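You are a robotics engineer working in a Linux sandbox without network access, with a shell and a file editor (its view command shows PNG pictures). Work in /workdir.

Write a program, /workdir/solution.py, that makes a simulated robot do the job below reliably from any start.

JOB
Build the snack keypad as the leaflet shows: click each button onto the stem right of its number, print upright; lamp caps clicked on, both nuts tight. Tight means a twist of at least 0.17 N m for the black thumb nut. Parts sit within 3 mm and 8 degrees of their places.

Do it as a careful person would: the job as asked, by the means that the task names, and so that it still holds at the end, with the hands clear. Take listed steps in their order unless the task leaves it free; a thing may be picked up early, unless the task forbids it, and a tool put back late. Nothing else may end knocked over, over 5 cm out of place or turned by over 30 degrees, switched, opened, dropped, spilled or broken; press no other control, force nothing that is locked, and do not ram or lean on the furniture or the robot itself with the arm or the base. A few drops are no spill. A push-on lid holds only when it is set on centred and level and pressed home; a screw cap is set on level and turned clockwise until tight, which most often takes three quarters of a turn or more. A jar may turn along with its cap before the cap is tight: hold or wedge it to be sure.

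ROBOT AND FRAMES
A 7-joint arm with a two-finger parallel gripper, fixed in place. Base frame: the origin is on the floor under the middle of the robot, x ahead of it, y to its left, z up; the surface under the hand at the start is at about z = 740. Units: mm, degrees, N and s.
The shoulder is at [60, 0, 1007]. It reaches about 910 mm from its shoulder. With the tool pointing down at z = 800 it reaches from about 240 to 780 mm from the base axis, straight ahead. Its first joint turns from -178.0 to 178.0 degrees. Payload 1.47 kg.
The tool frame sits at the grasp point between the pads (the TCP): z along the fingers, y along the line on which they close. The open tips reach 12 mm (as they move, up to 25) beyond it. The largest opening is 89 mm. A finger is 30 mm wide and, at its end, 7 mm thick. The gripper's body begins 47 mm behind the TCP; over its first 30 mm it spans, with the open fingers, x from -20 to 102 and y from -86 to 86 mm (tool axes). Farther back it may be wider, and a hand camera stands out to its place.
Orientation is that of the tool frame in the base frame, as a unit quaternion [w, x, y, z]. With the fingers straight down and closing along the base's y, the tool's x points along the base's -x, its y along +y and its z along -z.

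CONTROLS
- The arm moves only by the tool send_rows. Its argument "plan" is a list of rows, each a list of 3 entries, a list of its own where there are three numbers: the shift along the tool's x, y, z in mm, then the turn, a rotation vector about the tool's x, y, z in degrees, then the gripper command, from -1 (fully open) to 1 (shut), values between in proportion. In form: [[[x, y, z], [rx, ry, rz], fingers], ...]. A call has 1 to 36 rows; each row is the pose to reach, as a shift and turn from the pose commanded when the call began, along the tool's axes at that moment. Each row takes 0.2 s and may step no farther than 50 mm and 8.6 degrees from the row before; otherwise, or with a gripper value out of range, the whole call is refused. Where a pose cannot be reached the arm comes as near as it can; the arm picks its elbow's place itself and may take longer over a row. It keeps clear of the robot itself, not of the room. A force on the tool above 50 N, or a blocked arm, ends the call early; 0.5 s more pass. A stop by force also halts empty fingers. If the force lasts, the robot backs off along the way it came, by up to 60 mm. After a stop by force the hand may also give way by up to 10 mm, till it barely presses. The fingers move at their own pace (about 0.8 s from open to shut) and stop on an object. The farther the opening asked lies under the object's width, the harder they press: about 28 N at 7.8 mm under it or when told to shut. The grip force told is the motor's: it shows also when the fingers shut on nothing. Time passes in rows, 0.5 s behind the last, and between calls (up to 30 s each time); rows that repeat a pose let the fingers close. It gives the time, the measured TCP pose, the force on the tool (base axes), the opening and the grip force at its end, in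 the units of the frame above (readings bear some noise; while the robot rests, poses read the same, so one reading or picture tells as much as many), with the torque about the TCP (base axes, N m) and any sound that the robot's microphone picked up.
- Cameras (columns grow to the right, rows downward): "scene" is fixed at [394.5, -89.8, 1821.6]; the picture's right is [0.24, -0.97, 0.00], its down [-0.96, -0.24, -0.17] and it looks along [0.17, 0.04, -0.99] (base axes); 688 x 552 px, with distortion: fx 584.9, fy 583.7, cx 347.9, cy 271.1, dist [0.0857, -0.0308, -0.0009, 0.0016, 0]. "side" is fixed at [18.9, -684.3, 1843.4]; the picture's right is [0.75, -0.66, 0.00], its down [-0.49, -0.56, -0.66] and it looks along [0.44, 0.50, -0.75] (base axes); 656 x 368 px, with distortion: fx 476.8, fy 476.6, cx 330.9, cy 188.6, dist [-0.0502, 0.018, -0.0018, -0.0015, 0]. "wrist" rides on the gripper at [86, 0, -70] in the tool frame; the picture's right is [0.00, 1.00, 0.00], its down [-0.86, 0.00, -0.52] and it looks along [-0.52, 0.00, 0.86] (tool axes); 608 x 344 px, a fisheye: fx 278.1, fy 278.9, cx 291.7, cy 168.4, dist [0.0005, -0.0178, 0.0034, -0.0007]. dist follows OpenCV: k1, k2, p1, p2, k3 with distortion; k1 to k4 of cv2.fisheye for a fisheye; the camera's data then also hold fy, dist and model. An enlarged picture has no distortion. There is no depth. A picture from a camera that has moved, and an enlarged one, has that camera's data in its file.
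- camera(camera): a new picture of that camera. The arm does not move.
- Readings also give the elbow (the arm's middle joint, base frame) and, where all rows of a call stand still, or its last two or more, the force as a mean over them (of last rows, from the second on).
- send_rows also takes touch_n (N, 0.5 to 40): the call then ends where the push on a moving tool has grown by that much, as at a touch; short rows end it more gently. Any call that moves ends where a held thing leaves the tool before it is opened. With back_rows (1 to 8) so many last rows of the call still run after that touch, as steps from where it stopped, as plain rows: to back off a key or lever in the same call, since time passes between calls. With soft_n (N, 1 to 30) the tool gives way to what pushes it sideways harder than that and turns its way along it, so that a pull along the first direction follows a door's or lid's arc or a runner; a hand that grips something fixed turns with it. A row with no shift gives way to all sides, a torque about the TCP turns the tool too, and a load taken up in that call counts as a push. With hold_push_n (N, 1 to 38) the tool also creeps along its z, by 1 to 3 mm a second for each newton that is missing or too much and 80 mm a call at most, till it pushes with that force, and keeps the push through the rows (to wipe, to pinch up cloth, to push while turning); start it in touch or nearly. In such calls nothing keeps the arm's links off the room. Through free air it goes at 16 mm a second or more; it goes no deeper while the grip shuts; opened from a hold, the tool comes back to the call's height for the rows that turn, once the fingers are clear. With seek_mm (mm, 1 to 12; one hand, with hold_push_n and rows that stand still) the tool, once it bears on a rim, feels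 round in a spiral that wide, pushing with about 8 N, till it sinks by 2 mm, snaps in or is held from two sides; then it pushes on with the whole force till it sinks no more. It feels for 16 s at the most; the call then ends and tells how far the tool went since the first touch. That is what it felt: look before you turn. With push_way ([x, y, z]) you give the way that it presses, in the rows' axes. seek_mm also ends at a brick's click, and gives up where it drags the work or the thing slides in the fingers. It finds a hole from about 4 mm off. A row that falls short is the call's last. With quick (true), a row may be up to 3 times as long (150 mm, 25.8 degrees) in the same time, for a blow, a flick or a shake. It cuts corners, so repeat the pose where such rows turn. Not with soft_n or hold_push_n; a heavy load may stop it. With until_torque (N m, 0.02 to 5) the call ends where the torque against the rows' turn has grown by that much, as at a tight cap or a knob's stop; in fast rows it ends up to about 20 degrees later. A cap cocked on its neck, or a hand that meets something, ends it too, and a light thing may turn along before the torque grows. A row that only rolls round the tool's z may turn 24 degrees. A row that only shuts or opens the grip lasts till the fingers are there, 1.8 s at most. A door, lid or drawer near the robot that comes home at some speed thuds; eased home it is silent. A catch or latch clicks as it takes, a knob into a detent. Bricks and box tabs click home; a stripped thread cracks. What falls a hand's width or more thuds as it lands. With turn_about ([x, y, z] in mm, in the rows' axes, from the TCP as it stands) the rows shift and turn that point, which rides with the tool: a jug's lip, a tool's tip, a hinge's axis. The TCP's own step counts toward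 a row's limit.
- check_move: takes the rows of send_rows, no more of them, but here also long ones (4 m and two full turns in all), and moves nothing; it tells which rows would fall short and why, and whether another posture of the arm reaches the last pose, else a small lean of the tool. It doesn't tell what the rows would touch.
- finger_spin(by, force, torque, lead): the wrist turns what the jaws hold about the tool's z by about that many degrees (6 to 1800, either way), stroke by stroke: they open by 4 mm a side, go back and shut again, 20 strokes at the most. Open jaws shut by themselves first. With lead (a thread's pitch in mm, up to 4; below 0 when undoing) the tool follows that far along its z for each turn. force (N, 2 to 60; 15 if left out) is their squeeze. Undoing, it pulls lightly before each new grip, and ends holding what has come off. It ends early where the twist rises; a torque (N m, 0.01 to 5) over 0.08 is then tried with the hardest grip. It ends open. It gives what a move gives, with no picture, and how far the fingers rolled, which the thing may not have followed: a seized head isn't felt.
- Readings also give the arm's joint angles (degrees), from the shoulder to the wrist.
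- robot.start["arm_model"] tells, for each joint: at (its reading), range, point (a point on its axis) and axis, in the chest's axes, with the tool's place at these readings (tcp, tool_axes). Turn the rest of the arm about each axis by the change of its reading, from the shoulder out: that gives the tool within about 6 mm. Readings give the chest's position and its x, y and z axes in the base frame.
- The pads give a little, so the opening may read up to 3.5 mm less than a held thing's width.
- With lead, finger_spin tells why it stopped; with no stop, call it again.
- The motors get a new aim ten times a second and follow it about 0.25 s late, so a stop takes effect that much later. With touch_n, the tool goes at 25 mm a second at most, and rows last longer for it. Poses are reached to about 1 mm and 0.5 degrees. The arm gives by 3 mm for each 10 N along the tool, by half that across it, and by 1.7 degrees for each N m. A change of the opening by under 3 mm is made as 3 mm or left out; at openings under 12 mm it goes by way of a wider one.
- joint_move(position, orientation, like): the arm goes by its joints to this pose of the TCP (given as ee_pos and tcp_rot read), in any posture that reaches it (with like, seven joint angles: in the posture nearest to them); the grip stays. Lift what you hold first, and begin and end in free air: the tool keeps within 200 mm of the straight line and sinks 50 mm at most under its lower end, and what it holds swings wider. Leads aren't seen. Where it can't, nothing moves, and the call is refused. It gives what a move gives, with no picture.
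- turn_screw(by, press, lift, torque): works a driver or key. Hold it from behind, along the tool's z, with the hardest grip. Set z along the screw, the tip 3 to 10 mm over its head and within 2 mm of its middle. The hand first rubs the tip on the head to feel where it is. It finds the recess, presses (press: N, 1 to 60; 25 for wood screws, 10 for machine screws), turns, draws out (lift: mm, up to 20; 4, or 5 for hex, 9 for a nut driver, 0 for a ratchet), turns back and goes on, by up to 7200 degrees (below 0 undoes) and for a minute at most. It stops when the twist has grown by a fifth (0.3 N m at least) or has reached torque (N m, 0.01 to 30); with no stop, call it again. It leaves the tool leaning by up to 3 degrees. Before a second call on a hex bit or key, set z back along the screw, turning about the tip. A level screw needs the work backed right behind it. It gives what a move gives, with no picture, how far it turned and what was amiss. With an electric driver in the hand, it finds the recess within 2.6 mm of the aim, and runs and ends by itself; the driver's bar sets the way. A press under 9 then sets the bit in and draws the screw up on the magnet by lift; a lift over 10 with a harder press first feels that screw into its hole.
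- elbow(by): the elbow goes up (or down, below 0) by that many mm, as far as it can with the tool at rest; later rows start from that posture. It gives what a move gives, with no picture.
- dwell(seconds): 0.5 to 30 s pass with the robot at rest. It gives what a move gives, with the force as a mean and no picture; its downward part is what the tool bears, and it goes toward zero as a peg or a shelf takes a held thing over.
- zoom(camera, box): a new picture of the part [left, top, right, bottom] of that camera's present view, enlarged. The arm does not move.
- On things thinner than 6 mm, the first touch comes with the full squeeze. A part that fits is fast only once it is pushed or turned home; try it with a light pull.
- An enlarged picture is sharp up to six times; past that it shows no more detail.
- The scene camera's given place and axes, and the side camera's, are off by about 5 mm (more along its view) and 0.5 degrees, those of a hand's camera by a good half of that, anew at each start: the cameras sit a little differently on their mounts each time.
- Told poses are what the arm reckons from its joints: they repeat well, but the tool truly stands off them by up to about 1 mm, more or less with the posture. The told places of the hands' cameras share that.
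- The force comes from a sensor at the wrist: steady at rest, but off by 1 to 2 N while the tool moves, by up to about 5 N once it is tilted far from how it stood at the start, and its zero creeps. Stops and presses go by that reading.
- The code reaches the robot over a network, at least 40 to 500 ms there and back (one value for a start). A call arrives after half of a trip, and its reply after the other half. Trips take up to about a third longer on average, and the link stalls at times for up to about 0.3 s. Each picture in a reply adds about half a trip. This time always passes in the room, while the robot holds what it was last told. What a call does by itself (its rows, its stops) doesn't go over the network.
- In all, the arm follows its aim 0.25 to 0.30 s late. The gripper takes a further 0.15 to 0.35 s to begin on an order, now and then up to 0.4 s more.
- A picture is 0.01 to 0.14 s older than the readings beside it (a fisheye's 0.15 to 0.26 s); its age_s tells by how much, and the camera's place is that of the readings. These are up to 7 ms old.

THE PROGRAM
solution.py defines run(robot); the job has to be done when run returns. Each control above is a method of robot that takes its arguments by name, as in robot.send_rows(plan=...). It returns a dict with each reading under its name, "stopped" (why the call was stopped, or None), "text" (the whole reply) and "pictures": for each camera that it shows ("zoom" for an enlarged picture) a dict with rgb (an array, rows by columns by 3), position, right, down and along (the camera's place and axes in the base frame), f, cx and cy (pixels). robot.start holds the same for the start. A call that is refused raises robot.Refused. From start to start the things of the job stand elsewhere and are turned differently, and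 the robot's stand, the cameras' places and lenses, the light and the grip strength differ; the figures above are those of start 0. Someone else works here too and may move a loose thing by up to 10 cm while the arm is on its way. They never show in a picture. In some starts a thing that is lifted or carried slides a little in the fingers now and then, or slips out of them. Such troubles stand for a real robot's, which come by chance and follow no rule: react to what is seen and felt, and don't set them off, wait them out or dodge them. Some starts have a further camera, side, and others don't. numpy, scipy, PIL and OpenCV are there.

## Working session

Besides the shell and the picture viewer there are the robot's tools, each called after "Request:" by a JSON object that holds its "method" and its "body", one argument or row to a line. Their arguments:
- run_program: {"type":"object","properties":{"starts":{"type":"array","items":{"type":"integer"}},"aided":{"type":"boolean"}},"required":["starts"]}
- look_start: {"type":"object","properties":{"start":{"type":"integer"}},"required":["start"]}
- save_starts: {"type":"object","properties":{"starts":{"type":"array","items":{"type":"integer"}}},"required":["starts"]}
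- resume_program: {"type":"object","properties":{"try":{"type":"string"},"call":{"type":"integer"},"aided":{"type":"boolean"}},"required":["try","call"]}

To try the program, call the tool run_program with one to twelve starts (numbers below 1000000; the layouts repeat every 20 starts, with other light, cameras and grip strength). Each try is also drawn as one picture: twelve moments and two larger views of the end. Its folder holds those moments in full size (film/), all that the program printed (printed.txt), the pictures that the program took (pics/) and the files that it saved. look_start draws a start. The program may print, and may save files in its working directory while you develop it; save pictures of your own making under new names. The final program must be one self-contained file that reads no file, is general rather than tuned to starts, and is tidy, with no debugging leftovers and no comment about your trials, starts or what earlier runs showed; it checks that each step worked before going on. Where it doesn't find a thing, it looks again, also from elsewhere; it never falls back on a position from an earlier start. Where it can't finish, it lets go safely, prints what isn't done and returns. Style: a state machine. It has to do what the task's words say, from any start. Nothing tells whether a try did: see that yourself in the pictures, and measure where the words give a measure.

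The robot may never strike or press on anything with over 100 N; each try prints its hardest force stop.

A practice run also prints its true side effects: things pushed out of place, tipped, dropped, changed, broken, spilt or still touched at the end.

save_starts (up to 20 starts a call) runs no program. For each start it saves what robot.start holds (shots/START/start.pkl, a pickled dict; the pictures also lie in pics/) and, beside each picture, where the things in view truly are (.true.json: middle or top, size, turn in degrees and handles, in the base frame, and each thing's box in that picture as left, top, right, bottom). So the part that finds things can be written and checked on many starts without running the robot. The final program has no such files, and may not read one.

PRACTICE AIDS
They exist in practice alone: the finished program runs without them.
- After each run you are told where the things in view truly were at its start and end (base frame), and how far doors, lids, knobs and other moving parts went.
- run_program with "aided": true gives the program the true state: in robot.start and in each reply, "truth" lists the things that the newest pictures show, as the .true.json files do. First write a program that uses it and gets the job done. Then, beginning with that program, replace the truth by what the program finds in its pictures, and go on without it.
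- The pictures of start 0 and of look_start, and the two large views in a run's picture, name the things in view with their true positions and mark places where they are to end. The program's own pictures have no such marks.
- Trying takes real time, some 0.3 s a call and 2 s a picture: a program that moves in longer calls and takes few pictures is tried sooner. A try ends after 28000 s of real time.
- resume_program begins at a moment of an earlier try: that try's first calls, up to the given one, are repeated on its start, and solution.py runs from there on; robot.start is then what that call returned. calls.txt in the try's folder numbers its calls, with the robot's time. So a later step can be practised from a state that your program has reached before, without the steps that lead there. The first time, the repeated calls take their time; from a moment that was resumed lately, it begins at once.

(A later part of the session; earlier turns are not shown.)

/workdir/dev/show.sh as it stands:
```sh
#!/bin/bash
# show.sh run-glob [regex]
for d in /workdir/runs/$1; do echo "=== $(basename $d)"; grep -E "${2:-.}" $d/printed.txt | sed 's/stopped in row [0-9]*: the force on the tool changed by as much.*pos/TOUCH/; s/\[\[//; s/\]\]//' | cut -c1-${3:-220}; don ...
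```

Request:
{"method": "run_program", "body": {
  "starts": [7,1,31]
}}

```text
start 7: the program ran to its end; ended at 327 s after 216 calls; force stops 0; side effects: none; picture: runs/016_start7/film.png
truly, at the start (base frame, mm): face plate middle [655.0, 215.0, 772.0], turned -90.0 degrees; number button middle [648.0, -302.0, 757.0], turned 131.0 degrees; number button middle [632.0, -473.0, 757.0], turned 48.0 degrees; number button middle [454.0, -292.0, 751.0], turned 72.0 degrees; number button middle [358.0, -363.0, 749.0], turned -119.0 degrees; number button middle [519.0, -351.0, 757.0], turned -99.0 degrees; number button middle [577.0, -245.0, 757.0], turned -75.0 degrees; number button middle [576.0, -346.0, 757.0], turned -99.0 degrees; number button middle [611.0, -423.0, 757.0], turned -64.0 degrees; number button middle [449.0, -206.0, 751.0], turned -91.0 degrees; number button middle [630.0, -351.0, 757.0], turned -93.0 degrees; number button middle [578.0, -299.0, 757.0], turned -75.0 degrees; number button middle [684.0, -216.0, 757.0], turned -18.0 degrees; cancel button middle [490.0, 106.0, 757.0], turned -68.0 degrees; red lamp cap middle [488.0, 49.0, 755.0], turned 9.0 degrees; green lamp cap middle [441.0, 209.0, 747.0], turned 166.0 degrees
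truly, at the end (base frame, mm): face plate middle [655.0, 215.0, 772.0], turned -90.0 degrees; number button middle [648.0, -302.0, 757.0], turned 131.0 degrees; number button middle [632.0, -473.0, 757.0], turned 48.0 degrees; number button middle [454.0, -292.0, 751.0], turned 72.0 degrees; number button middle [358.0, -363.0, 749.0], turned -119.0 degrees; number button middle [519.0, -351.0, 757.0], turned -99.0 degrees; number button middle [577.0, -245.0, 757.0], turned -75.0 degrees; number button middle [576.0, -346.0, 757.0], turned -99.0 degrees; number button middle [611.0, -423.0, 757.0], turned -64.0 degrees; number button middle [449.0, -206.0, 751.0], turned -91.0 degrees; number button middle [630.0, -351.0, 757.0], turned -93.0 degrees; number button middle [578.0, -299.0, 757.0], turned -75.0 degrees; number button middle [684.0, -216.0, 757.0], turned -18.0 degrees; cancel button middle [490.0, 106.0, 757.0], turned -68.0 degrees; red lamp cap middle [665.0, -4.0, 784.0], turned -78.0 degrees; green lamp cap middle [419.0, 176.0, 750.0], turned -53.0 degrees
 t=247
   move green restage [427.3 182.1 771.4] lean172.0 yaw30 ax-150 -> [410.9 186.3 767.1] lean118.0 yaw-45 ax-45 cpu 0.3
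pick [['green cap']] call 163 t=247
   fit pick cap [ 0.45 -0.46  0.  ] [-0.   -0.   -0.09] score 0.35 agree 0.69
set_down [['green cap']] call 170 t=257
     176 send_rows {'touch_n': 1.5} [410.1, 186.6, 765.2] F [-0.1, -0.8, 0.5] T [0.11, -0.07, 0.05] w 14.9 stopped in row 5: the force on the tool changed by as much as was asked; the commanded pos  
examine [['green cap']] call 178 t=273
   locate green cap [420.3 175.4 748. ] lean90.4 yaw45 ax135 match 0.76 3
plan [['green cap']] call 187 t=286
   move green restage [414.6 181.2 768.3] lean172.0 yaw135 ax-45 -> [413.5 183.7 766.2] lean118.0 yaw-45 ax-45 cpu 0.5
pick [['green cap']] call 187 t=286
   fit pick cap [ 0.59 -0.14 -0.  ] [0.   0.   0.33] score 0.74 agree 0.78
set_down [['green cap']] call 194 t=298
     196 joint_move REFUSED it found no way there; nothing moved [413. 183. 842.] [ 65.  13.  -9. 139. -66.  69. 150.] [ 21.8  -3.2   8.3 143.8 -12.   38.  -95.7]
     197 joint_move REFUSED it found no way there; nothing moved [413. 183. 872.] [ 62.   8.  -5. 139. -65.  72. 146.] [ 21.8  -3.2   8.3 143.8 -12.   38.  -95.7]
     199 joint_move REFUSED it found no way there; nothing moved [413. 183. 842.] [ 65.  13.  -9. 139. -66.  69. 150.] [ 22.2  -8.2   8.2 141.3  -9.4  45.2 -98.2]
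     200 joint_move REFUSED it found no way there; nothing moved [413. 183. 872.] [ 62.   8.  -5. 139. -65.  72. 146.] [ 22.2  -8.2   8.2 141.3  -9.4  45.2 -98.2]
     201 joint_move REFUSED it found no way there; nothing moved [397. 175. 932.] [ 57.  -3.   2. 142. -61.  78. 139.] [ 22.2  -8.2   8.2 141.3  -9.4  45.2 -98.2]
     207 send_rows {'touch_n': 1.5} [412.4, 184.7, 766.5] F [0.0, -0.3, 0.5] T [0.04, -0.06, -0.03] w 14.9 stopped in row 5: the force on the tool changed by as much as was asked; the commanded pos  
examine [['green cap']] call 209 t=319
   locate green cap [418.9 176.9 749. ] lean2.4 yaw0 ax44 match 0.75 2
plan [['green cap']] call 216 t=327
green cap: it could not be brought to its seat
   move green restage [414.6 181.2 768.3] lean172.0 yaw135 ax-45 -> [413.5 183.7 766.2] lean118.0 yaw-45 ax-45 cpu 0.0
give_up [['green cap']] call 216 t=327
Not done: green cap, C, 1, 2, 3, 4, 5, 6, 7, 8, 9, 10, 11, 12, plate, left nut, right nut
END ['green cap', 'C', '1', '2', '3', '4', '5', '6', '7', '8', '9', '10', '11', '12', 'plate', 'left nut', 'right nut'] calls 216 cpu 18 t 327.2

start 1: the program ran to its end; ended at 243 s after 164 calls; force stops 0; side effects: none; picture: runs/016_start1/film.png
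truly, at the start (base frame, mm): face plate middle [755.0, 315.0, 772.0], turned -90.0 degrees; number button middle [729.0, -194.0, 757.0], turned -115.0 degrees; number button middle [763.0, -294.0, 757.0], turned 83.0 degrees; number button middle [620.0, -195.0, 757.0], turned -93.0 degrees; number button middle [622.0, -304.0, 757.0], turned -105.0 degrees; number button middle [551.0, -241.0, 751.0], turned 85.0 degrees; number button middle [681.0, -113.0, 757.0], turned 156.0 degrees; number button middle [676.0, -246.0, 757.0], turned -99.0 degrees; number button middle [678.0, -300.0, 757.0], turned -108.0 degrees; number button middle [593.0, -71.0, 757.0], turned 69.0 degrees; number button middle [730.0, -251.0, 757.0], turned -93.0 degrees; number button middle [678.0, -199.0, 757.0], turned -75.0 degrees; number button middle [761.0, -113.0, 757.0], turned 175.0 degrees; cancel button middle [587.0, 293.0, 757.0], turned -125.0 degrees; red lamp cap middle [587.0, 205.0, 755.0], turned 32.0 degrees; green lamp cap middle [611.0, 105.0, 755.0], turned -145.0 degrees
truly, at the end (base frame, mm): face plate middle [755.0, 315.0, 772.0], turned -90.0 degrees; number button middle [729.0, -194.0, 757.0], turned -115.0 degrees; number button middle [763.0, -294.0, 757.0], turned 83.0 degrees; number button middle [620.0, -195.0, 757.0], turned -93.0 degrees; number button middle [622.0, -304.0, 757.0], turned -105.0 degrees; number button middle [551.0, -241.0, 751.0], turned 85.0 degrees; number button middle [681.0, -113.0, 757.0], turned 156.0 degrees; number button middle [676.0, -246.0, 757.0], turned -99.0 degrees; number button middle [678.0, -300.0, 757.0], turned -108.0 degrees; number button middle [593.0, -71.0, 757.0], turned 69.0 degrees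; number button middle [730.0, -251.0, 757.0], turned -93.0 degrees; number button middle [678.0, -199.0, 757.0], turned -75.0 degrees; number button middle [761.0, -113.0, 757.0], turned 175.0 degrees; cancel button middle [587.0, 293.0, 757.0], turned -125.0 degrees; red lamp cap middle [528.0, 116.0, 748.0], turned -7.0 degrees; green lamp cap middle [611.0, 105.0, 755.0], turned -145.0 degrees
fit pick cap [ 0.35  0.19 -0.  ] [ 0.   -0.    0.05] score 0.67 agree 0.62
set_down [['red cap']] call 112 t=167
     118 send_rows {'touch_n': 1.5} [514.5, 182.2, 765.8] F [-2.4, 0.2, -0.3] T [-0.09, -0.25, 0.24] w 14.8 stopped in row 5: the force on the tool changed by as much as was asked; the commanded pos  
examine [['red cap']] call 120 t=182
   locate red cap [521.1 172.9 745.7] lean178.8 yaw-1 ax-159 match 0.73 2
plan [['red cap']] call 127 t=190
   move red restage [529.5 175.2 771. ] lean172.0 yaw15 ax-165 -> [512.2 184.2 767.4] lean118.0 yaw-50 ax-50 cpu 0.4
pick [['red cap']] call 127 t=190
   fit pick cap [-0.54  0.25  0.  ] [-0.   -0.   -0.22] score 0.47 agree 0.66
set_down [['red cap']] call 134 t=200
     140 send_rows {'touch_n': 1.5} [512.0, 184.1, 764.9] F [-2.6, 0.7, 0.0] T [-0.08, -0.23, 0.24] w 14.8 stopped in row 5: the force on the tool changed by as much as was asked; the commanded pos  
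examine [['red cap']] call 142 t=215
   locate red cap [523.4 167.7 759.3] lean22.1 yaw0 ax134 match 0.27 2
examine [['red cap']] call 149 t=224
   locate red button [586.3 292.2 757.7] lean0.8 yaw3 ax-152 match 1.01 2
   fit note_mat_edge mat [0.28 0.   0.  ] [ 0.  0. -0.] score 0.50 None
   print ('C', -34.6)
search [['red cap']] call 154 t=231
   parts [('yellow', 593, -74), ('yellow', 763, -116), ('green', 611, 105), ('red', 586, 292), ('yellow', 678, -201), ('blue', 620, -301), ('white', 680, -307), ('black', 811, -137), ('white', 678, -253), ('white', 552, -246), ('black', 543, 358), ('blue', 760, -291), ('white', 683, -118), ('blue', 617, -193), ('blue', 726, -192), ('yellow', 729, -251), ('red', 526, 114)] plate [755.  316.2 765.1] lean0.0 yaw0 ax-152 clutter [[719.0, -531.0, 810.0, 58.0, 109.0, 5.0, 2.0], [705.0, 594.0, 810.0, 41.0, 89.0, 5.0, -1.0], [819.0, 575.0, 810.0, 29.0, 46.0, 5.0, 1.0]] {'wrist': array([-0.,  0.]), 'scene': array([ 0.07, -0.02])}
examine [['red cap']] call 159 t=235
   locate red cap [526.9 115.4 747.2] lean92.2 yaw-7 ax83 match 0.77 2
plan [['red cap']] call 164 t=243
red cap: it could not be brought to its seat
   move red restage [529.5 175.2 771. ] lean172.0 yaw15 ax-165 -> [512.2 184.2 767.4] lean118.0 yaw-50 ax-50 cpu 0.0
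give_up [['red cap']] call 164 t=243
Not done: red cap, green cap, C, 1, 2, 3, 4, 5, 6, 7, 8, 9, 10, 11, 12, plate, left nut, right nut
END ['red cap', 'green cap', 'C', '1', '2', '3', '4', '5', '6', '7', '8', '9', '10', '11', '12', 'plate', 'left nut', 'right nut'] calls 164 cpu 20 t 242.9

start 31: the program ran to its end; ended at 249 s after 170 calls; force stops 0; side effects: none; picture: runs/016_start31/film.png
truly, at the start (base frame, mm): face plate middle [705.0, 265.0, 772.0], turned -90.0 degrees; number button middle [679.0, -244.0, 757.0], turned -115.0 degrees; number button middle [675.0, -424.0, 757.0], turned 156.0 degrees; number button middle [570.0, -245.0, 757.0], turned -93.0 degrees; number button middle [559.0, -435.0, 757.0], turned 65.0 degrees; number button middle [569.0, -301.0, 757.0], turned -99.0 degrees; number button middle [627.0, -195.0, 757.0], turned -75.0 degrees; number button middle [626.0, -296.0, 757.0], turned -99.0 degrees; number button middle [628.0, -350.0, 757.0], turned -108.0 degrees; number button middle [436.0, -135.0, 749.0], turned 108.0 degrees; number button middle [680.0, -301.0, 757.0], turned -93.0 degrees; number button middle [628.0, -249.0, 757.0], turned -75.0 degrees; number button middle [683.0, -192.0, 757.0], turned -103.0 degrees; cancel button middle [436.0, 147.0, 749.0], turned 62.0 degrees; red lamp cap middle [586.0, 127.0, 755.0], turned -104.0 degrees; green lamp cap middle [544.0, 108.0, 755.0], turned -152.0 degrees
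truly, at the end (base frame, mm): face plate middle [705.0, 265.0, 772.0], turned -90.0 degrees; number button middle [679.0, -244.0, 757.0], turned -115.0 degrees; number button middle [675.0, -424.0, 757.0], turned 156.0 degrees; number button middle [570.0, -245.0, 757.0], turned -93.0 degrees; number button middle [559.0, -435.0, 757.0], turned 65.0 degrees; number button middle [569.0, -301.0, 757.0], turned -99.0 degrees; number button middle [627.0, -195.0, 757.0], turned -75.0 degrees; number button middle [626.0, -296.0, 757.0], turned -99.0 degrees; number button middle [628.0, -350.0, 757.0], turned -108.0 degrees; number button middle [436.0, -135.0, 749.0], turned 108.0 degrees; number button middle [680.0, -301.0, 757.0], turned -93.0 degrees; number button middle [628.0, -249.0, 757.0], turned -75.0 degrees; number button middle [683.0, -192.0, 757.0], turned -103.0 degrees; cancel button middle [436.0, 147.0, 749.0], turned 62.0 degrees; red lamp cap middle [570.0, 182.0, 758.0], turned 108.0 degrees; green lamp cap middle [543.0, 109.0, 756.0], turned 150.0 degrees
18 0.  ] [-0.   -0.    0.14] score 0.39 agree 0.72
set_down [['red cap']] call 125 t=183
     131 send_rows {'touch_n': 1.5} [559.3, 194.9, 774.4] F [0.4, -0.3, 0.0] T [-0.03, -0.02, -0.01] w 14.8 stopped in row 5: the force on the tool changed by as much as was asked; the commanded pos  
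examine [['red cap']] call 133 t=198
   locate red cap [570.  183.4 755.8] lean89.7 yaw39 ax129 match 0.84 2
plan [['red cap']] call 140 t=206
   move red restage [565.  189.6 777. ] lean172.0 yaw129 ax-51 -> [563.  191.5 774.9] lean118.0 yaw-51 ax-51 cpu 0.5
pick [['red cap']] call 140 t=206
   fit pick cap [ 0.39 -1.37  0.  ] [-0.   0.  -0.1] score 0.76 agree 0.77
set_down [['red cap']] call 147 t=218
     149 joint_move REFUSED it found no way there; nothing moved [563. 191. 850.] [ 66.  32. -28. 114. -59.  59. 134.] [ 25.   19.3  -2.2 112.7  -9.7  46.1 -99.9]
     150 joint_move REFUSED it found no way there; nothing moved [563. 191. 880.] [ 62.  27. -23. 114. -61.  64. 133.] [ 25.   19.3  -2.2 112.7  -9.7  46.1 -99.9]
     152 joint_move REFUSED it found no way there; nothing moved [563. 191. 850.] [ 66.  32. -28. 114. -59.  59. 134.] [  24.7   15.9   -1.7  110.4   -9.2   51.8 -100.8]
     153 joint_move REFUSED it found no way there; nothing moved [563. 191. 880.] [ 62.  27. -23. 114. -61.  64. 133.] [  24.7   15.9   -1.7  110.4   -9.2   51.8 -100.8]
     154 joint_move REFUSED it found no way there; nothing moved [507. 170. 940.] [ 52.  10.  -7. 125. -65.  74. 132.] [  24.7   15.9   -1.7  110.4   -9.2   51.8 -100.8]
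     156 joint_move REFUSED it found no way there; nothing moved [563. 191. 880.] [ 62.  27. -23. 114. -61.  64. 133.] [  24.5   -1.5   -0.6  112.    -8.4   67.5 -102.4]
     161 send_rows {'touch_n': 1.5} [562.8, 192.1, 772.9] F [0.4, -0.6, -0.3] T [0.0, -0.02, 0.02] w 14.8 stopped in row 5: the force on the tool changed by as much as was asked; the commanded pos  
examine [['red cap']] call 163 t=239
   locate red cap [570.3 182.4 754.9] lean178.9 yaw-0 ax-19 match 0.85 2
plan [['red cap']] call 170 t=248
red cap: it could not be brought to its seat
   move red restage [565.  189.6 777. ] lean172.0 yaw129 ax-51 -> [563.  191.5 774.9] lean118.0 yaw-51 ax-51 cpu 0.0
give_up [['red cap']] call 170 t=248
Not done: red cap, green cap, C, 1, 2, 3, 4, 5, 6, 7, 8, 9, 10, 11, 12, plate, left nut, right nut
END ['red cap', 'green cap', 'C', '1', '2', '3', '4', '5', '6', '7', '8', '9', '10', '11', '12', 'plate', 'left nut', 'right nut'] calls 170 cpu 16 t 248.3
```

```bash
cd /workdir; dev/show.sh '016*' 'calib |locate|move|touch_n|hold|fit pick|REPORT' 170
```

```text
=== 016_start1
   calib [ 1.81 -0.41 -0.06] [ 0.21  0.17 -0.32] [709.6  29.1 772.1] lean0.0 yaw0 ax158 0.62
   locate red cap [585.8 204.3 755.3] lean91.2 yaw-60 ax31 match 0.79 3
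   move red restage [592.6 208.5 776.6] lean172.0 yaw32 ax-148 -> [514.6 181.3 766.5] lean118.0 yaw-50 ax-50 cpu 0.5
   fit pick cap [ 0.13  0.08 -0.  ] [ 0.   -0.    0.23] score 0.70 agree 0.71
     36 send_rows {'touch_n': 1.5} [514.5, 182.6, 766.1] F [-1.8, 0.7, 0.3] T [-0.07, -0.18, 0.16] w 14.8 TOUCH  
   locate red cap [520.9 174.4 746.3] lean178.4 yaw-2 ax-168 match 0.71 2
   move red restage [529.3 176.6 771.5] lean172.0 yaw15 ax-165 -> [512.2 184.2 767.4] lean118.0 yaw-50 ax-50 cpu 0.4
   fit pick cap [ 0.7  -0.03 -0.  ] [-0.   -0.   -0.07] score 0.48 agree 0.66
     58 send_rows {'touch_n': 1.5} [513.0, 185.7, 765.2] F [-1.9, 0.9, 0.0] T [-0.08, -0.17, 0.13] w 14.8 TOUCH  
   locate red cap [522.5 173.9 747.2] lean88.1 yaw37 ax128 match 0.66 2
   move red restage [517.6 180.1 768.6] lean172.0 yaw129 ax-51 -> [514.6 181.3 766.5] lean118.0 yaw-50 ax-50 cpu 0.5
   fit pick cap [-0.17 -0.19 -0.  ] [0.   0.   0.69] score 0.84 agree 0.67
     78 send_rows {'touch_n': 1.5} [533.2, 171.0, 768.3] F [-0.1, 0.0, 0.3] T [0.03, -0.01, 0.0] w 14.8 TOUCH  
   locate red cap [526.4 168.5 746.9] lean91.5 yaw-73 ax19 match 0.72 3
   move red restage [533.8 171.1 768.6] lean172.0 yaw19 ax-161 -> [514.6 181.3 766.5] lean118.0 yaw-50 ax-50 cpu 0.5
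   fit pick cap [ 0.08  0.35 -0.  ] [ 0.  -0.   0.3] score 0.67 agree 0.61
     98 send_rows {'touch_n': 1.5} [532.5, 171.0, 768.7] F [-0.1, -0.2, -0.3] T [0.04, -0.03, -0.01] w 14.8 TOUCH  
   locate red cap [525.3 168.2 747.1] lean93.2 yaw-75 ax21 match 0.63 2
   move red restage [532.9 171.  768.6] lean172.0 yaw21 ax-159 -> [514.6 181.3 766.5] lean118.0 yaw-50 ax-50 cpu 0.5
   fit pick cap [ 0.35  0.19 -0.  ] [ 0.   -0.    0.05] score 0.67 agree 0.62
     118 send_rows {'touch_n': 1.5} [514.5, 182.2, 765.8] F [-2.4, 0.2, -0.3] T [-0.09, -0.25, 0.24] w 14.8 TOUCH  
   locate red cap [521.1 172.9 745.7] lean178.8 yaw-1 ax-159 match 0.73 2
   move red restage [529.5 175.2 771. ] lean172.0 yaw15 ax-165 -> [512.2 184.2 767.4] lean118.0 yaw-50 ax-50 cpu 0.4
   fit pick cap [-0.54  0.25  0.  ] [-0.   -0.   -0.22] score 0.47 agree 0.66
     140 send_rows {'touch_n': 1.5} [512.0, 184.1, 764.9] F [-2.6, 0.7, 0.0] T [-0.08, -0.23, 0.24] w 14.8 TOUCH  
   locate red cap [523.4 167.7 759.3] lean22.1 yaw0 ax134 match 0.27 2
   locate red button [586.3 292.2 757.7] lean0.8 yaw3 ax-152 match 1.01 2
   locate red cap [526.9 115.4 747.2] lean92.2 yaw-7 ax83 match 0.77 2
   move red restage [529.5 175.2 771. ] lean172.0 yaw15 ax-165 -> [512.2 184.2 767.4] lean118.0 yaw-50 ax-50 cpu 0.0
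=== 016_start31
   calib [-0.48  2.05 -3.26] [ 0.05  0.32 -0.02] [660.4 -19.8 772.5] lean0.0 yaw0 ax-1 0.18
   locate red cap [585.7 127.4 756.8] lean90.5 yaw21 ax-70 match 0.70 3
   move red restage [588.5 119.7 777. ] lean172.0 yaw-70 ax110 -> [563.  191.5 774.9] lean118.0 yaw-51 ax-51 cpu 0.5
   fit pick cap [ 1.02  0.49 -0.  ] [-0.    0.   -0.62] score 0.77 agree 0.78
     39 send_rows {'touch_n': 1.5} [562.4, 192.8, 773.8] F [0.3, -0.3, -0.4] T [-0.06, -0.05, 0.01] w 14.8 TOUCH  
   locate red cap [570.3 183.  754.2] lean178.9 yaw-0 ax-17 match 0.83 2
   move red restage [578.6 185.2 779.4] lean172.0 yaw15 ax-165 -> [560.6 194.5 775.5] lean118.0 yaw-51 ax-51 cpu 0.4
   fit pick cap [-0.58  0.17  0.  ] [ 0.  -0.  -0.2] score 0.42 agree 0.74
     61 send_rows {'touch_n': 1.5} [559.4, 214.9, 773.6] F [0.4, -0.7, 0.1] T [0.03, 0.0, 0.04] w 14.8 TOUCH  
   locate red cap [570.2 199.7 755.9] lean88.9 yaw34 ax125 match 0.64 2
   move red restage [565.8 206.2 777. ] lean172.0 yaw125 ax-55 -> [563.  191.5 774.9] lean118.0 yaw-51 ax-51 cpu 0.5
   fit pick cap [-0.08 -0.92 -0.  ] [-0.    0.    1.23] score 0.75 agree 0.75
   locate red cap [596.1 127.2 756.7] lean91.9 yaw18 ax109 match 0.58 3
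   move red restage [593.4 135.1 777. ] lean172.0 yaw109 ax-71 -> [563.  191.5 774.9] lean118.0 yaw-51 ax-51 cpu 0.5
   fit pick cap [-0.19 -1.16  0.  ] [-0.   -0.   -1.67] score 0.77 agree 0.76
     97 joint_move REFUSED it found no way there; nothing moved [562. 192. 850.] [ 65.  31. -27. 114. -58.  59. 133.] [ 18.3  22.4  -1.7 107.6  -9.8  50.4 -83.9]
     98 joint_move REFUSED it found no way there; nothing moved [562. 192. 880.] [ 61.  26. -22. 114. -60.  63. 131.] [ 18.3  22.4  -1.7 107.6  -9.8  50.4 -83.9]
     100 joint_move REFUSED it found no way there; nothing moved [562. 192. 850.] [ 65.  31. -27. 114. -58.  59. 133.] [ 18.1  19.3  -1.3 105.   -9.4  56.  -84.8]
     101 joint_move REFUSED it found no way there; nothing moved [562. 192. 880.] [ 61.  26. -22. 114. -60.  63. 131.] [ 18.1  19.3  -1.3 105.   -9.4  56.  -84.8]
     102 joint_move REFUSED it found no way there; nothing moved [506. 170. 940.] [ 51.   9.  -7. 125. -63.  73. 131.] [ 18.1  19.3  -1.3 105.   -9.4  56.  -84.8]
     104 joint_move REFUSED it found no way there; nothing moved [562. 192. 880.] [ 61.  26. -22. 114. -60.  63. 131.] [ 18.    2.1  -0.3 107.3  -8.6  70.9 -86.4]
     109 send_rows {'touch_n': 1.5} [562.3, 193.6, 773.5] F [0.5, -0.6, -0.1] T [0.02, 0.0, 0.02] w 14.8 TOUCH  
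   locate red cap [569.7 184.6 754.9] lean179.3 yaw-2 ax51 match 0.85 2
   move red restage [578.1 186.8 780.2] lean172.0 yaw15 ax-165 -> [560.5 194.6 775.6] lean118.0 yaw-51 ax-51 cpu 0.4
   fit pick cap [0.02 0.18 0.  ] [-0.   -0.    0.14] score 0.39 agree 0.72
     131 send_rows {'touch_n': 1.5} [559.3, 194.9, 774.4] F [0.4, -0.3, 0.0] T [-0.03, -0.02, -0.01] w 14.8 TOUCH  
   locate red cap [570.  183.4 755.8] lean89.7 yaw39 ax129 match 0.84 2
   move red restage [565.  189.6 777. ] lean172.0 yaw129 ax-51 -> [563.  191.5 774.9] lean118.0 yaw-51 ax-51 cpu 0.5
   fit pick cap [ 0.39 -1.37  0.  ] [-0.   0.  -0.1] score 0.76 agree 0.77
     149 joint_move REFUSED it found no way there; nothing moved [563. 191. 850.] [ 66.  32. -28. 114. -59.  59. 134.] [ 25.   19.3  -2.2 112.7  -9.7  46.1 -99.9]
     150 joint_move REFUSED it found no way there; nothing moved [563. 191. 880.] [ 62.  27. -23. 114. -61.  64. 133.] [ 25.   19.3  -2.2 112.7  -9.7  46.1 -99.9]
     152 joint_move REFUSED it found no way there; nothing moved [563. 191. 850.] [ 66.  32. -28. 114. -59.  59. 134.] [  24.7   15.9   -1.7  110.4   -9.2   51.8 -100.8]
     153 joint_move REFUSED it found no way there; nothing moved [563. 191. 880.] [ 62.  27. -23. 114. -61.  64. 133.] [  24.7   15.9   -1.7  110.4   -9.2   51.8 -100.8]
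     154 joint_move REFUSED it found no way there; nothing moved [507. 170. 940.] [ 52.  10.  -7. 125. -65.  74. 132.] [  24.7   15.9   -1.7  110.4   -9.2   51.8 -100.8]
     156 joint_move REFUSED it found no way there; nothing moved [563. 191. 880.] [ 62.  27. -23. 114. -61.  64. 133.] [  24.5   -1.5   -0.6  112.    -8.4   67.5 -102.4]
     161 send_rows {'touch_n': 1.5} [562.8, 192.1, 772.9] F [0.4, -0.6, -0.3] T [0.0, -0.02, 0.02] w 14.8 TOUCH  
   locate red cap [570.3 182.4 754.9] lean178.9 yaw-0 ax-19 match 0.85 2
   move red restage [565.  189.6 777. ] lean172.0 yaw129 ax-51 -> [563.  191.5 774.9] lean118.0 yaw-51 ax-51 cpu 0.0
=== 016_start7
   calib [-1.66  3.08  4.2 ] [-0.03 -0.11  0.03] [611.  -68.4 771.8] lean0.0 yaw0 ax-127 0.41
   locate red cap [489.1  50.3 755.6] lean91.7 yaw-87 ax9 match 0.76 2
   move red restage [496.9  51.6 776.3] lean172.0 yaw9 ax-171 -> [421.2  -4.3 766.2] lean118.0 yaw72 ax72 cpu 0.5
   fit pick cap [-0.32  0.05 -0.  ] [-0.   -0.   -0.12] score 0.74 agree 0.71
     35 send_rows {'touch_n': 1.5} [429.1, -6.2, 766.5] F [-0.1, -0.4, 0.5] T [0.03, -0.04, 0.05] w 14.9 TOUCH  
   locate red cap [428.    3.1 749.7] lean1.0 yaw0 ax71 match 0.63 2
   move red fits [428.    3.1 772.6] lean180.0 yaw1 ax-93 -> [665.6  -2.  807.3] lean180.0 yaw0 ax53 cpu 0.7
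   fit pick cap [-0.03 -0.17 -0.  ] [ 0.    0.   -0.09] score 0.61 agree 0.61
   hold [ 0.3  0.  22.6] lean179.7 yaw0 ax-63 -> [-0.5  0.  23.5] lean180.0 yaw0 ax47 0.69
     55 send_rows {'touch_n': 2} [665.2, -2.6, 811.2] F [-0.5, 0.0, 0.3] T [0.04, -0.01, -0.01] w 14.9 TOUCH  
     56 send_rows {'hold_push_n': 4, 'soft_n': 1} [665.0, -2.7, 807.8] F [-0.7, -0.5, 3.2] T [0.04, -0.02, 0.0] w 14.9   
     57 send_rows {'hold_push_n': 16} [665.1, -2.7, 806.1] F [-8.3, -0.2, 15.5] T [0.06, 0.23, 0.01] w 14.9  snap 
   REPORT (array([-0.  , -0.49, -0.35]), 0.7174451398403086, None)
   locate green cap [442.  209.6 748.3] lean90.6 yaw79 ax167 match 0.74 3
   move green restage [434.2 211.5 768.3] lean172.0 yaw166 ax-14 -> [412.9 203.2 766.2] lean118.0 yaw-42 ax-42 cpu 0.5
   fit pick cap [ 0.6  -0.19 -0.  ] [-0.    0.    0.25] score 0.74 agree 0.78
     79 send_rows {'touch_n': 1.5} [430.9, 194.6, 768.8] F [-0.3, -0.4, 0.6] T [0.02, -0.02, 0.0] w 14.9 TOUCH  
   locate green cap [424.1 196.1 747.9] lean91.0 yaw-61 ax27 match 0.74 3
   move green restage [431.2 199.7 768.3] lean172.0 yaw27 ax-153 -> [412.9 203.2 766.2] lean118.0 yaw-42 ax-42 cpu 0.5
   fit pick cap [ 0.03 -0.05 -0.  ] [ 0.   -0.    0.26] score 0.65 agree 0.74
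     101 send_rows {'touch_n': 1.5} [412.1, 203.1, 765.7] F [0.3, -0.1, -0.1] T [0.03, -0.07, -0.05] w 14.9 TOUCH  
   locate green cap [419.  199.4 746.3] lean177.7 yaw1 ax170 match 0.76 2
   move green restage [426.4 203.7 771.4] lean172.0 yaw30 ax-150 -> [410.1 205.7 767. ] lean118.0 yaw-42 ax-42 cpu 0.4
   fit pick cap [ 0.46  0.2  -0.  ] [-0.   -0.    0.13] score 0.38 agree 0.71
     123 send_rows {'touch_n': 1.5} [409.3, 206.0, 765.9] F [0.1, -0.6, 0.4] T [0.09, -0.07, 0.02] w 14.9 TOUCH  
   locate green cap [421.  194.1 748. ] lean90.5 yaw48 ax137 match 0.76 3
   move green restage [415.  199.7 768.3] lean172.0 yaw137 ax-43 -> [413.5 183.7 766.2] lean118.0 yaw-45 ax-45 cpu 0.5
   fit pick cap [ 0.34 -0.19 -0.  ] [ 0.    0.   -0.09] score 0.72 agree 0.77
     143 joint_move REFUSED it found no way there; nothing moved [413. 184. 842.] [ 65.  13.  -9. 139. -66.  69. 150.] [ 21.7  -1.6  10.5 141.9 -12.   38.2 -95.4]
     144 joint_move REFUSED it found no way there; nothing moved [413. 184. 872.] [ 62.   8.  -5. 139. -65.  72. 146.] [ 21.7  -1.6  10.5 141.9 -12.   38.2 -95.4]
     146 joint_move REFUSED it found no way there; nothing moved [413. 184. 842.] [ 65.  13.  -9. 139. -66.  69. 150.] [ 22.1  -6.6  10.5 139.6  -9.2  45.3 -98.1]
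     147 joint_move REFUSED it found no way there; nothing moved [413. 184. 872.] [ 62.   8.  -5. 139. -65.  72. 146.] [ 22.1  -6.6  10.5 139.6  -9.2  45.3 -98.1]
     148 joint_move REFUSED it found no way there; nothing moved [397. 176. 932.] [ 57.  -3.   2. 142. -61.  78. 139.] [ 22.1  -6.6  10.5 139.6  -9.2  45.3 -98.1]
     154 send_rows {'touch_n': 1.5} [412.3, 184.6, 766.6] F [0.3, -0.7, 0.5] T [0.09, -0.03, -0.01] w 14.9 TOUCH  
   locate green cap [419.9 177.8 746.4] lean177.0 yaw-2 ax178 match 0.72 2
   move green restage [427.3 182.1 771.4] lean172.0 yaw30 ax-150 -> [410.9 186.3 767.1] lean118.0 yaw-45 ax-45 cpu 0.3
   fit pick cap [ 0.45 -0.46  0.  ] [-0.   -0.   -0.09] score 0.35 agree 0.69
     176 send_rows {'touch_n': 1.5} [410.1, 186.6, 765.2] F [-0.1, -0.8, 0.5] T [0.11, -0.07, 0.05] w 14.9 TOUCH  
   locate green cap [420.3 175.4 748. ] lean90.4 yaw45 ax135 match 0.76 3
   move green restage [414.6 181.2 768.3] lean172.0 yaw135 ax-45 -> [413.5 183.7 766.2] lean118.0 yaw-45 ax-45 cpu 0.5
   fit pick cap [ 0.59 -0.14 -0.  ] [0.   0.   0.33] score 0.74 agree 0.78
     196 joint_move REFUSED it found no way there; nothing moved [413. 183. 842.] [ 65.  13.  -9. 139. -66.  69. 150.] [ 21.8  -3.2   8.3 143.8 -12.   38.  -95.7]
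     197 joint_move REFUSED it found no way there; nothing moved [413. 183. 872.] [ 62.   8.  -5. 139. -65.  72. 146.] [ 21.8  -3.2   8.3 143.8 -12.   38.  -95.7]
     199 joint_move REFUSED it found no way there; nothing moved [413. 183. 842.] [ 65.  13.  -9. 139. -66.  69. 150.] [ 22.2  -8.2   8.2 141.3  -9.4  45.2 -98.2]
     200 joint_move REFUSED it found no way there; nothing moved [413. 183. 872.] [ 62.   8.  -5. 139. -65.  72. 146.] [ 22.2  -8.2   8.2 141.3  -9.4  45.2 -98.2]
     201 joint_move REFUSED it found no way there; nothing moved [397. 175. 932.] [ 57.  -3.   2. 142. -61.  78. 139.] [ 22.2  -8.2   8.2 141.3  -9.4  45.2 -98.2]
     207 send_rows {'touch_n': 1.5} [412.4, 184.7, 766.5] F [0.0, -0.3, 0.5] T [0.04, -0.06, -0.03] w 14.9 TOUCH  
   locate green cap [418.9 176.9 749. ] lean2.4 yaw0 ax44 match 0.75 2
   move green restage [414.6 181.2 768.3] lean172.0 yaw135 ax-45 -> [413.5 183.7 766.2] lean118.0 yaw-45 ax-45 cpu 0.0
```

```bash
cd /workdir; sed -n 24,40p runs/016_start31/printed.txt | cut -c1-330; echo; grep -h "red cap:\|green cap:" runs/016*/printed.txt
```

```text
   move red restage [565.8 206.2 777. ] lean172.0 yaw125 ax-55 -> [563.  191.5 774.9] lean118.0 yaw-51 ax-51 cpu 0.5
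pick [['red cap']] call 70 t=105
   fit pick cap [-0.08 -0.92 -0.  ] [-0.    0.    1.23] score 0.75 agree 0.75
red cap: the fingers closed to 0.0 mm instead of 15.0 mm
recover [['red cap']] call 76 t=115
examine [['red cap']] call 78 t=118
examine [['red cap']] call 80 t=121
   locate red cap [596.1 127.2 756.7] lean91.9 yaw18 ax109 match 0.58 3
plan [['red cap']] call 87 t=129
   move red restage [593.4 135.1 777. ] lean172.0 yaw109 ax-71 -> [563.  191.5 774.9] lean118.0 yaw-51 ax-51 cpu 0.5
pick [['red cap']] call 87 t=129
   fit pick cap [-0.19 -1.16  0.  ] [-0.   -0.   -1.67] score 0.77 agree 0.76
set_down [['red cap']] call 95 t=143
     97 joint_move REFUSED it found no way there; nothing moved [562. 192. 850.] [ 65.  31. -27. 114. -58.  59. 133.] [ 18.3  22.4  -1.7 107.6  -9.8  50.4 -83.9]
     98 joint_move REFUSED it found no way there; nothing moved [562. 192. 880.] [ 61.  26. -22. 114. -60.  63. 131.] [ 18.3  22.4  -1.7 107.6  -9.8  50.4 -83.9]
     100 joint_move REFUSED it found no way there; nothing moved [562. 192. 850.] [ 65.  31. -27. 114. -58.  59. 133.] [ 18.1  19.3  -1.3 105.   -9.4  56.  -84.8]
     101 joint_move REFUSED it found no way there; nothing moved [562. 192. 880.] [ 61.  26. -22. 114. -60.  63. 131.] [ 18.1  19.3  -1.3 105.   -9.4  56.  -84.8]

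red cap: it could not be brought to its seat
red cap: the fingers closed to 0.0 mm instead of 15.0 mm
red cap: it could not be brought to its seat
green cap: it could not be brought to its seat
```

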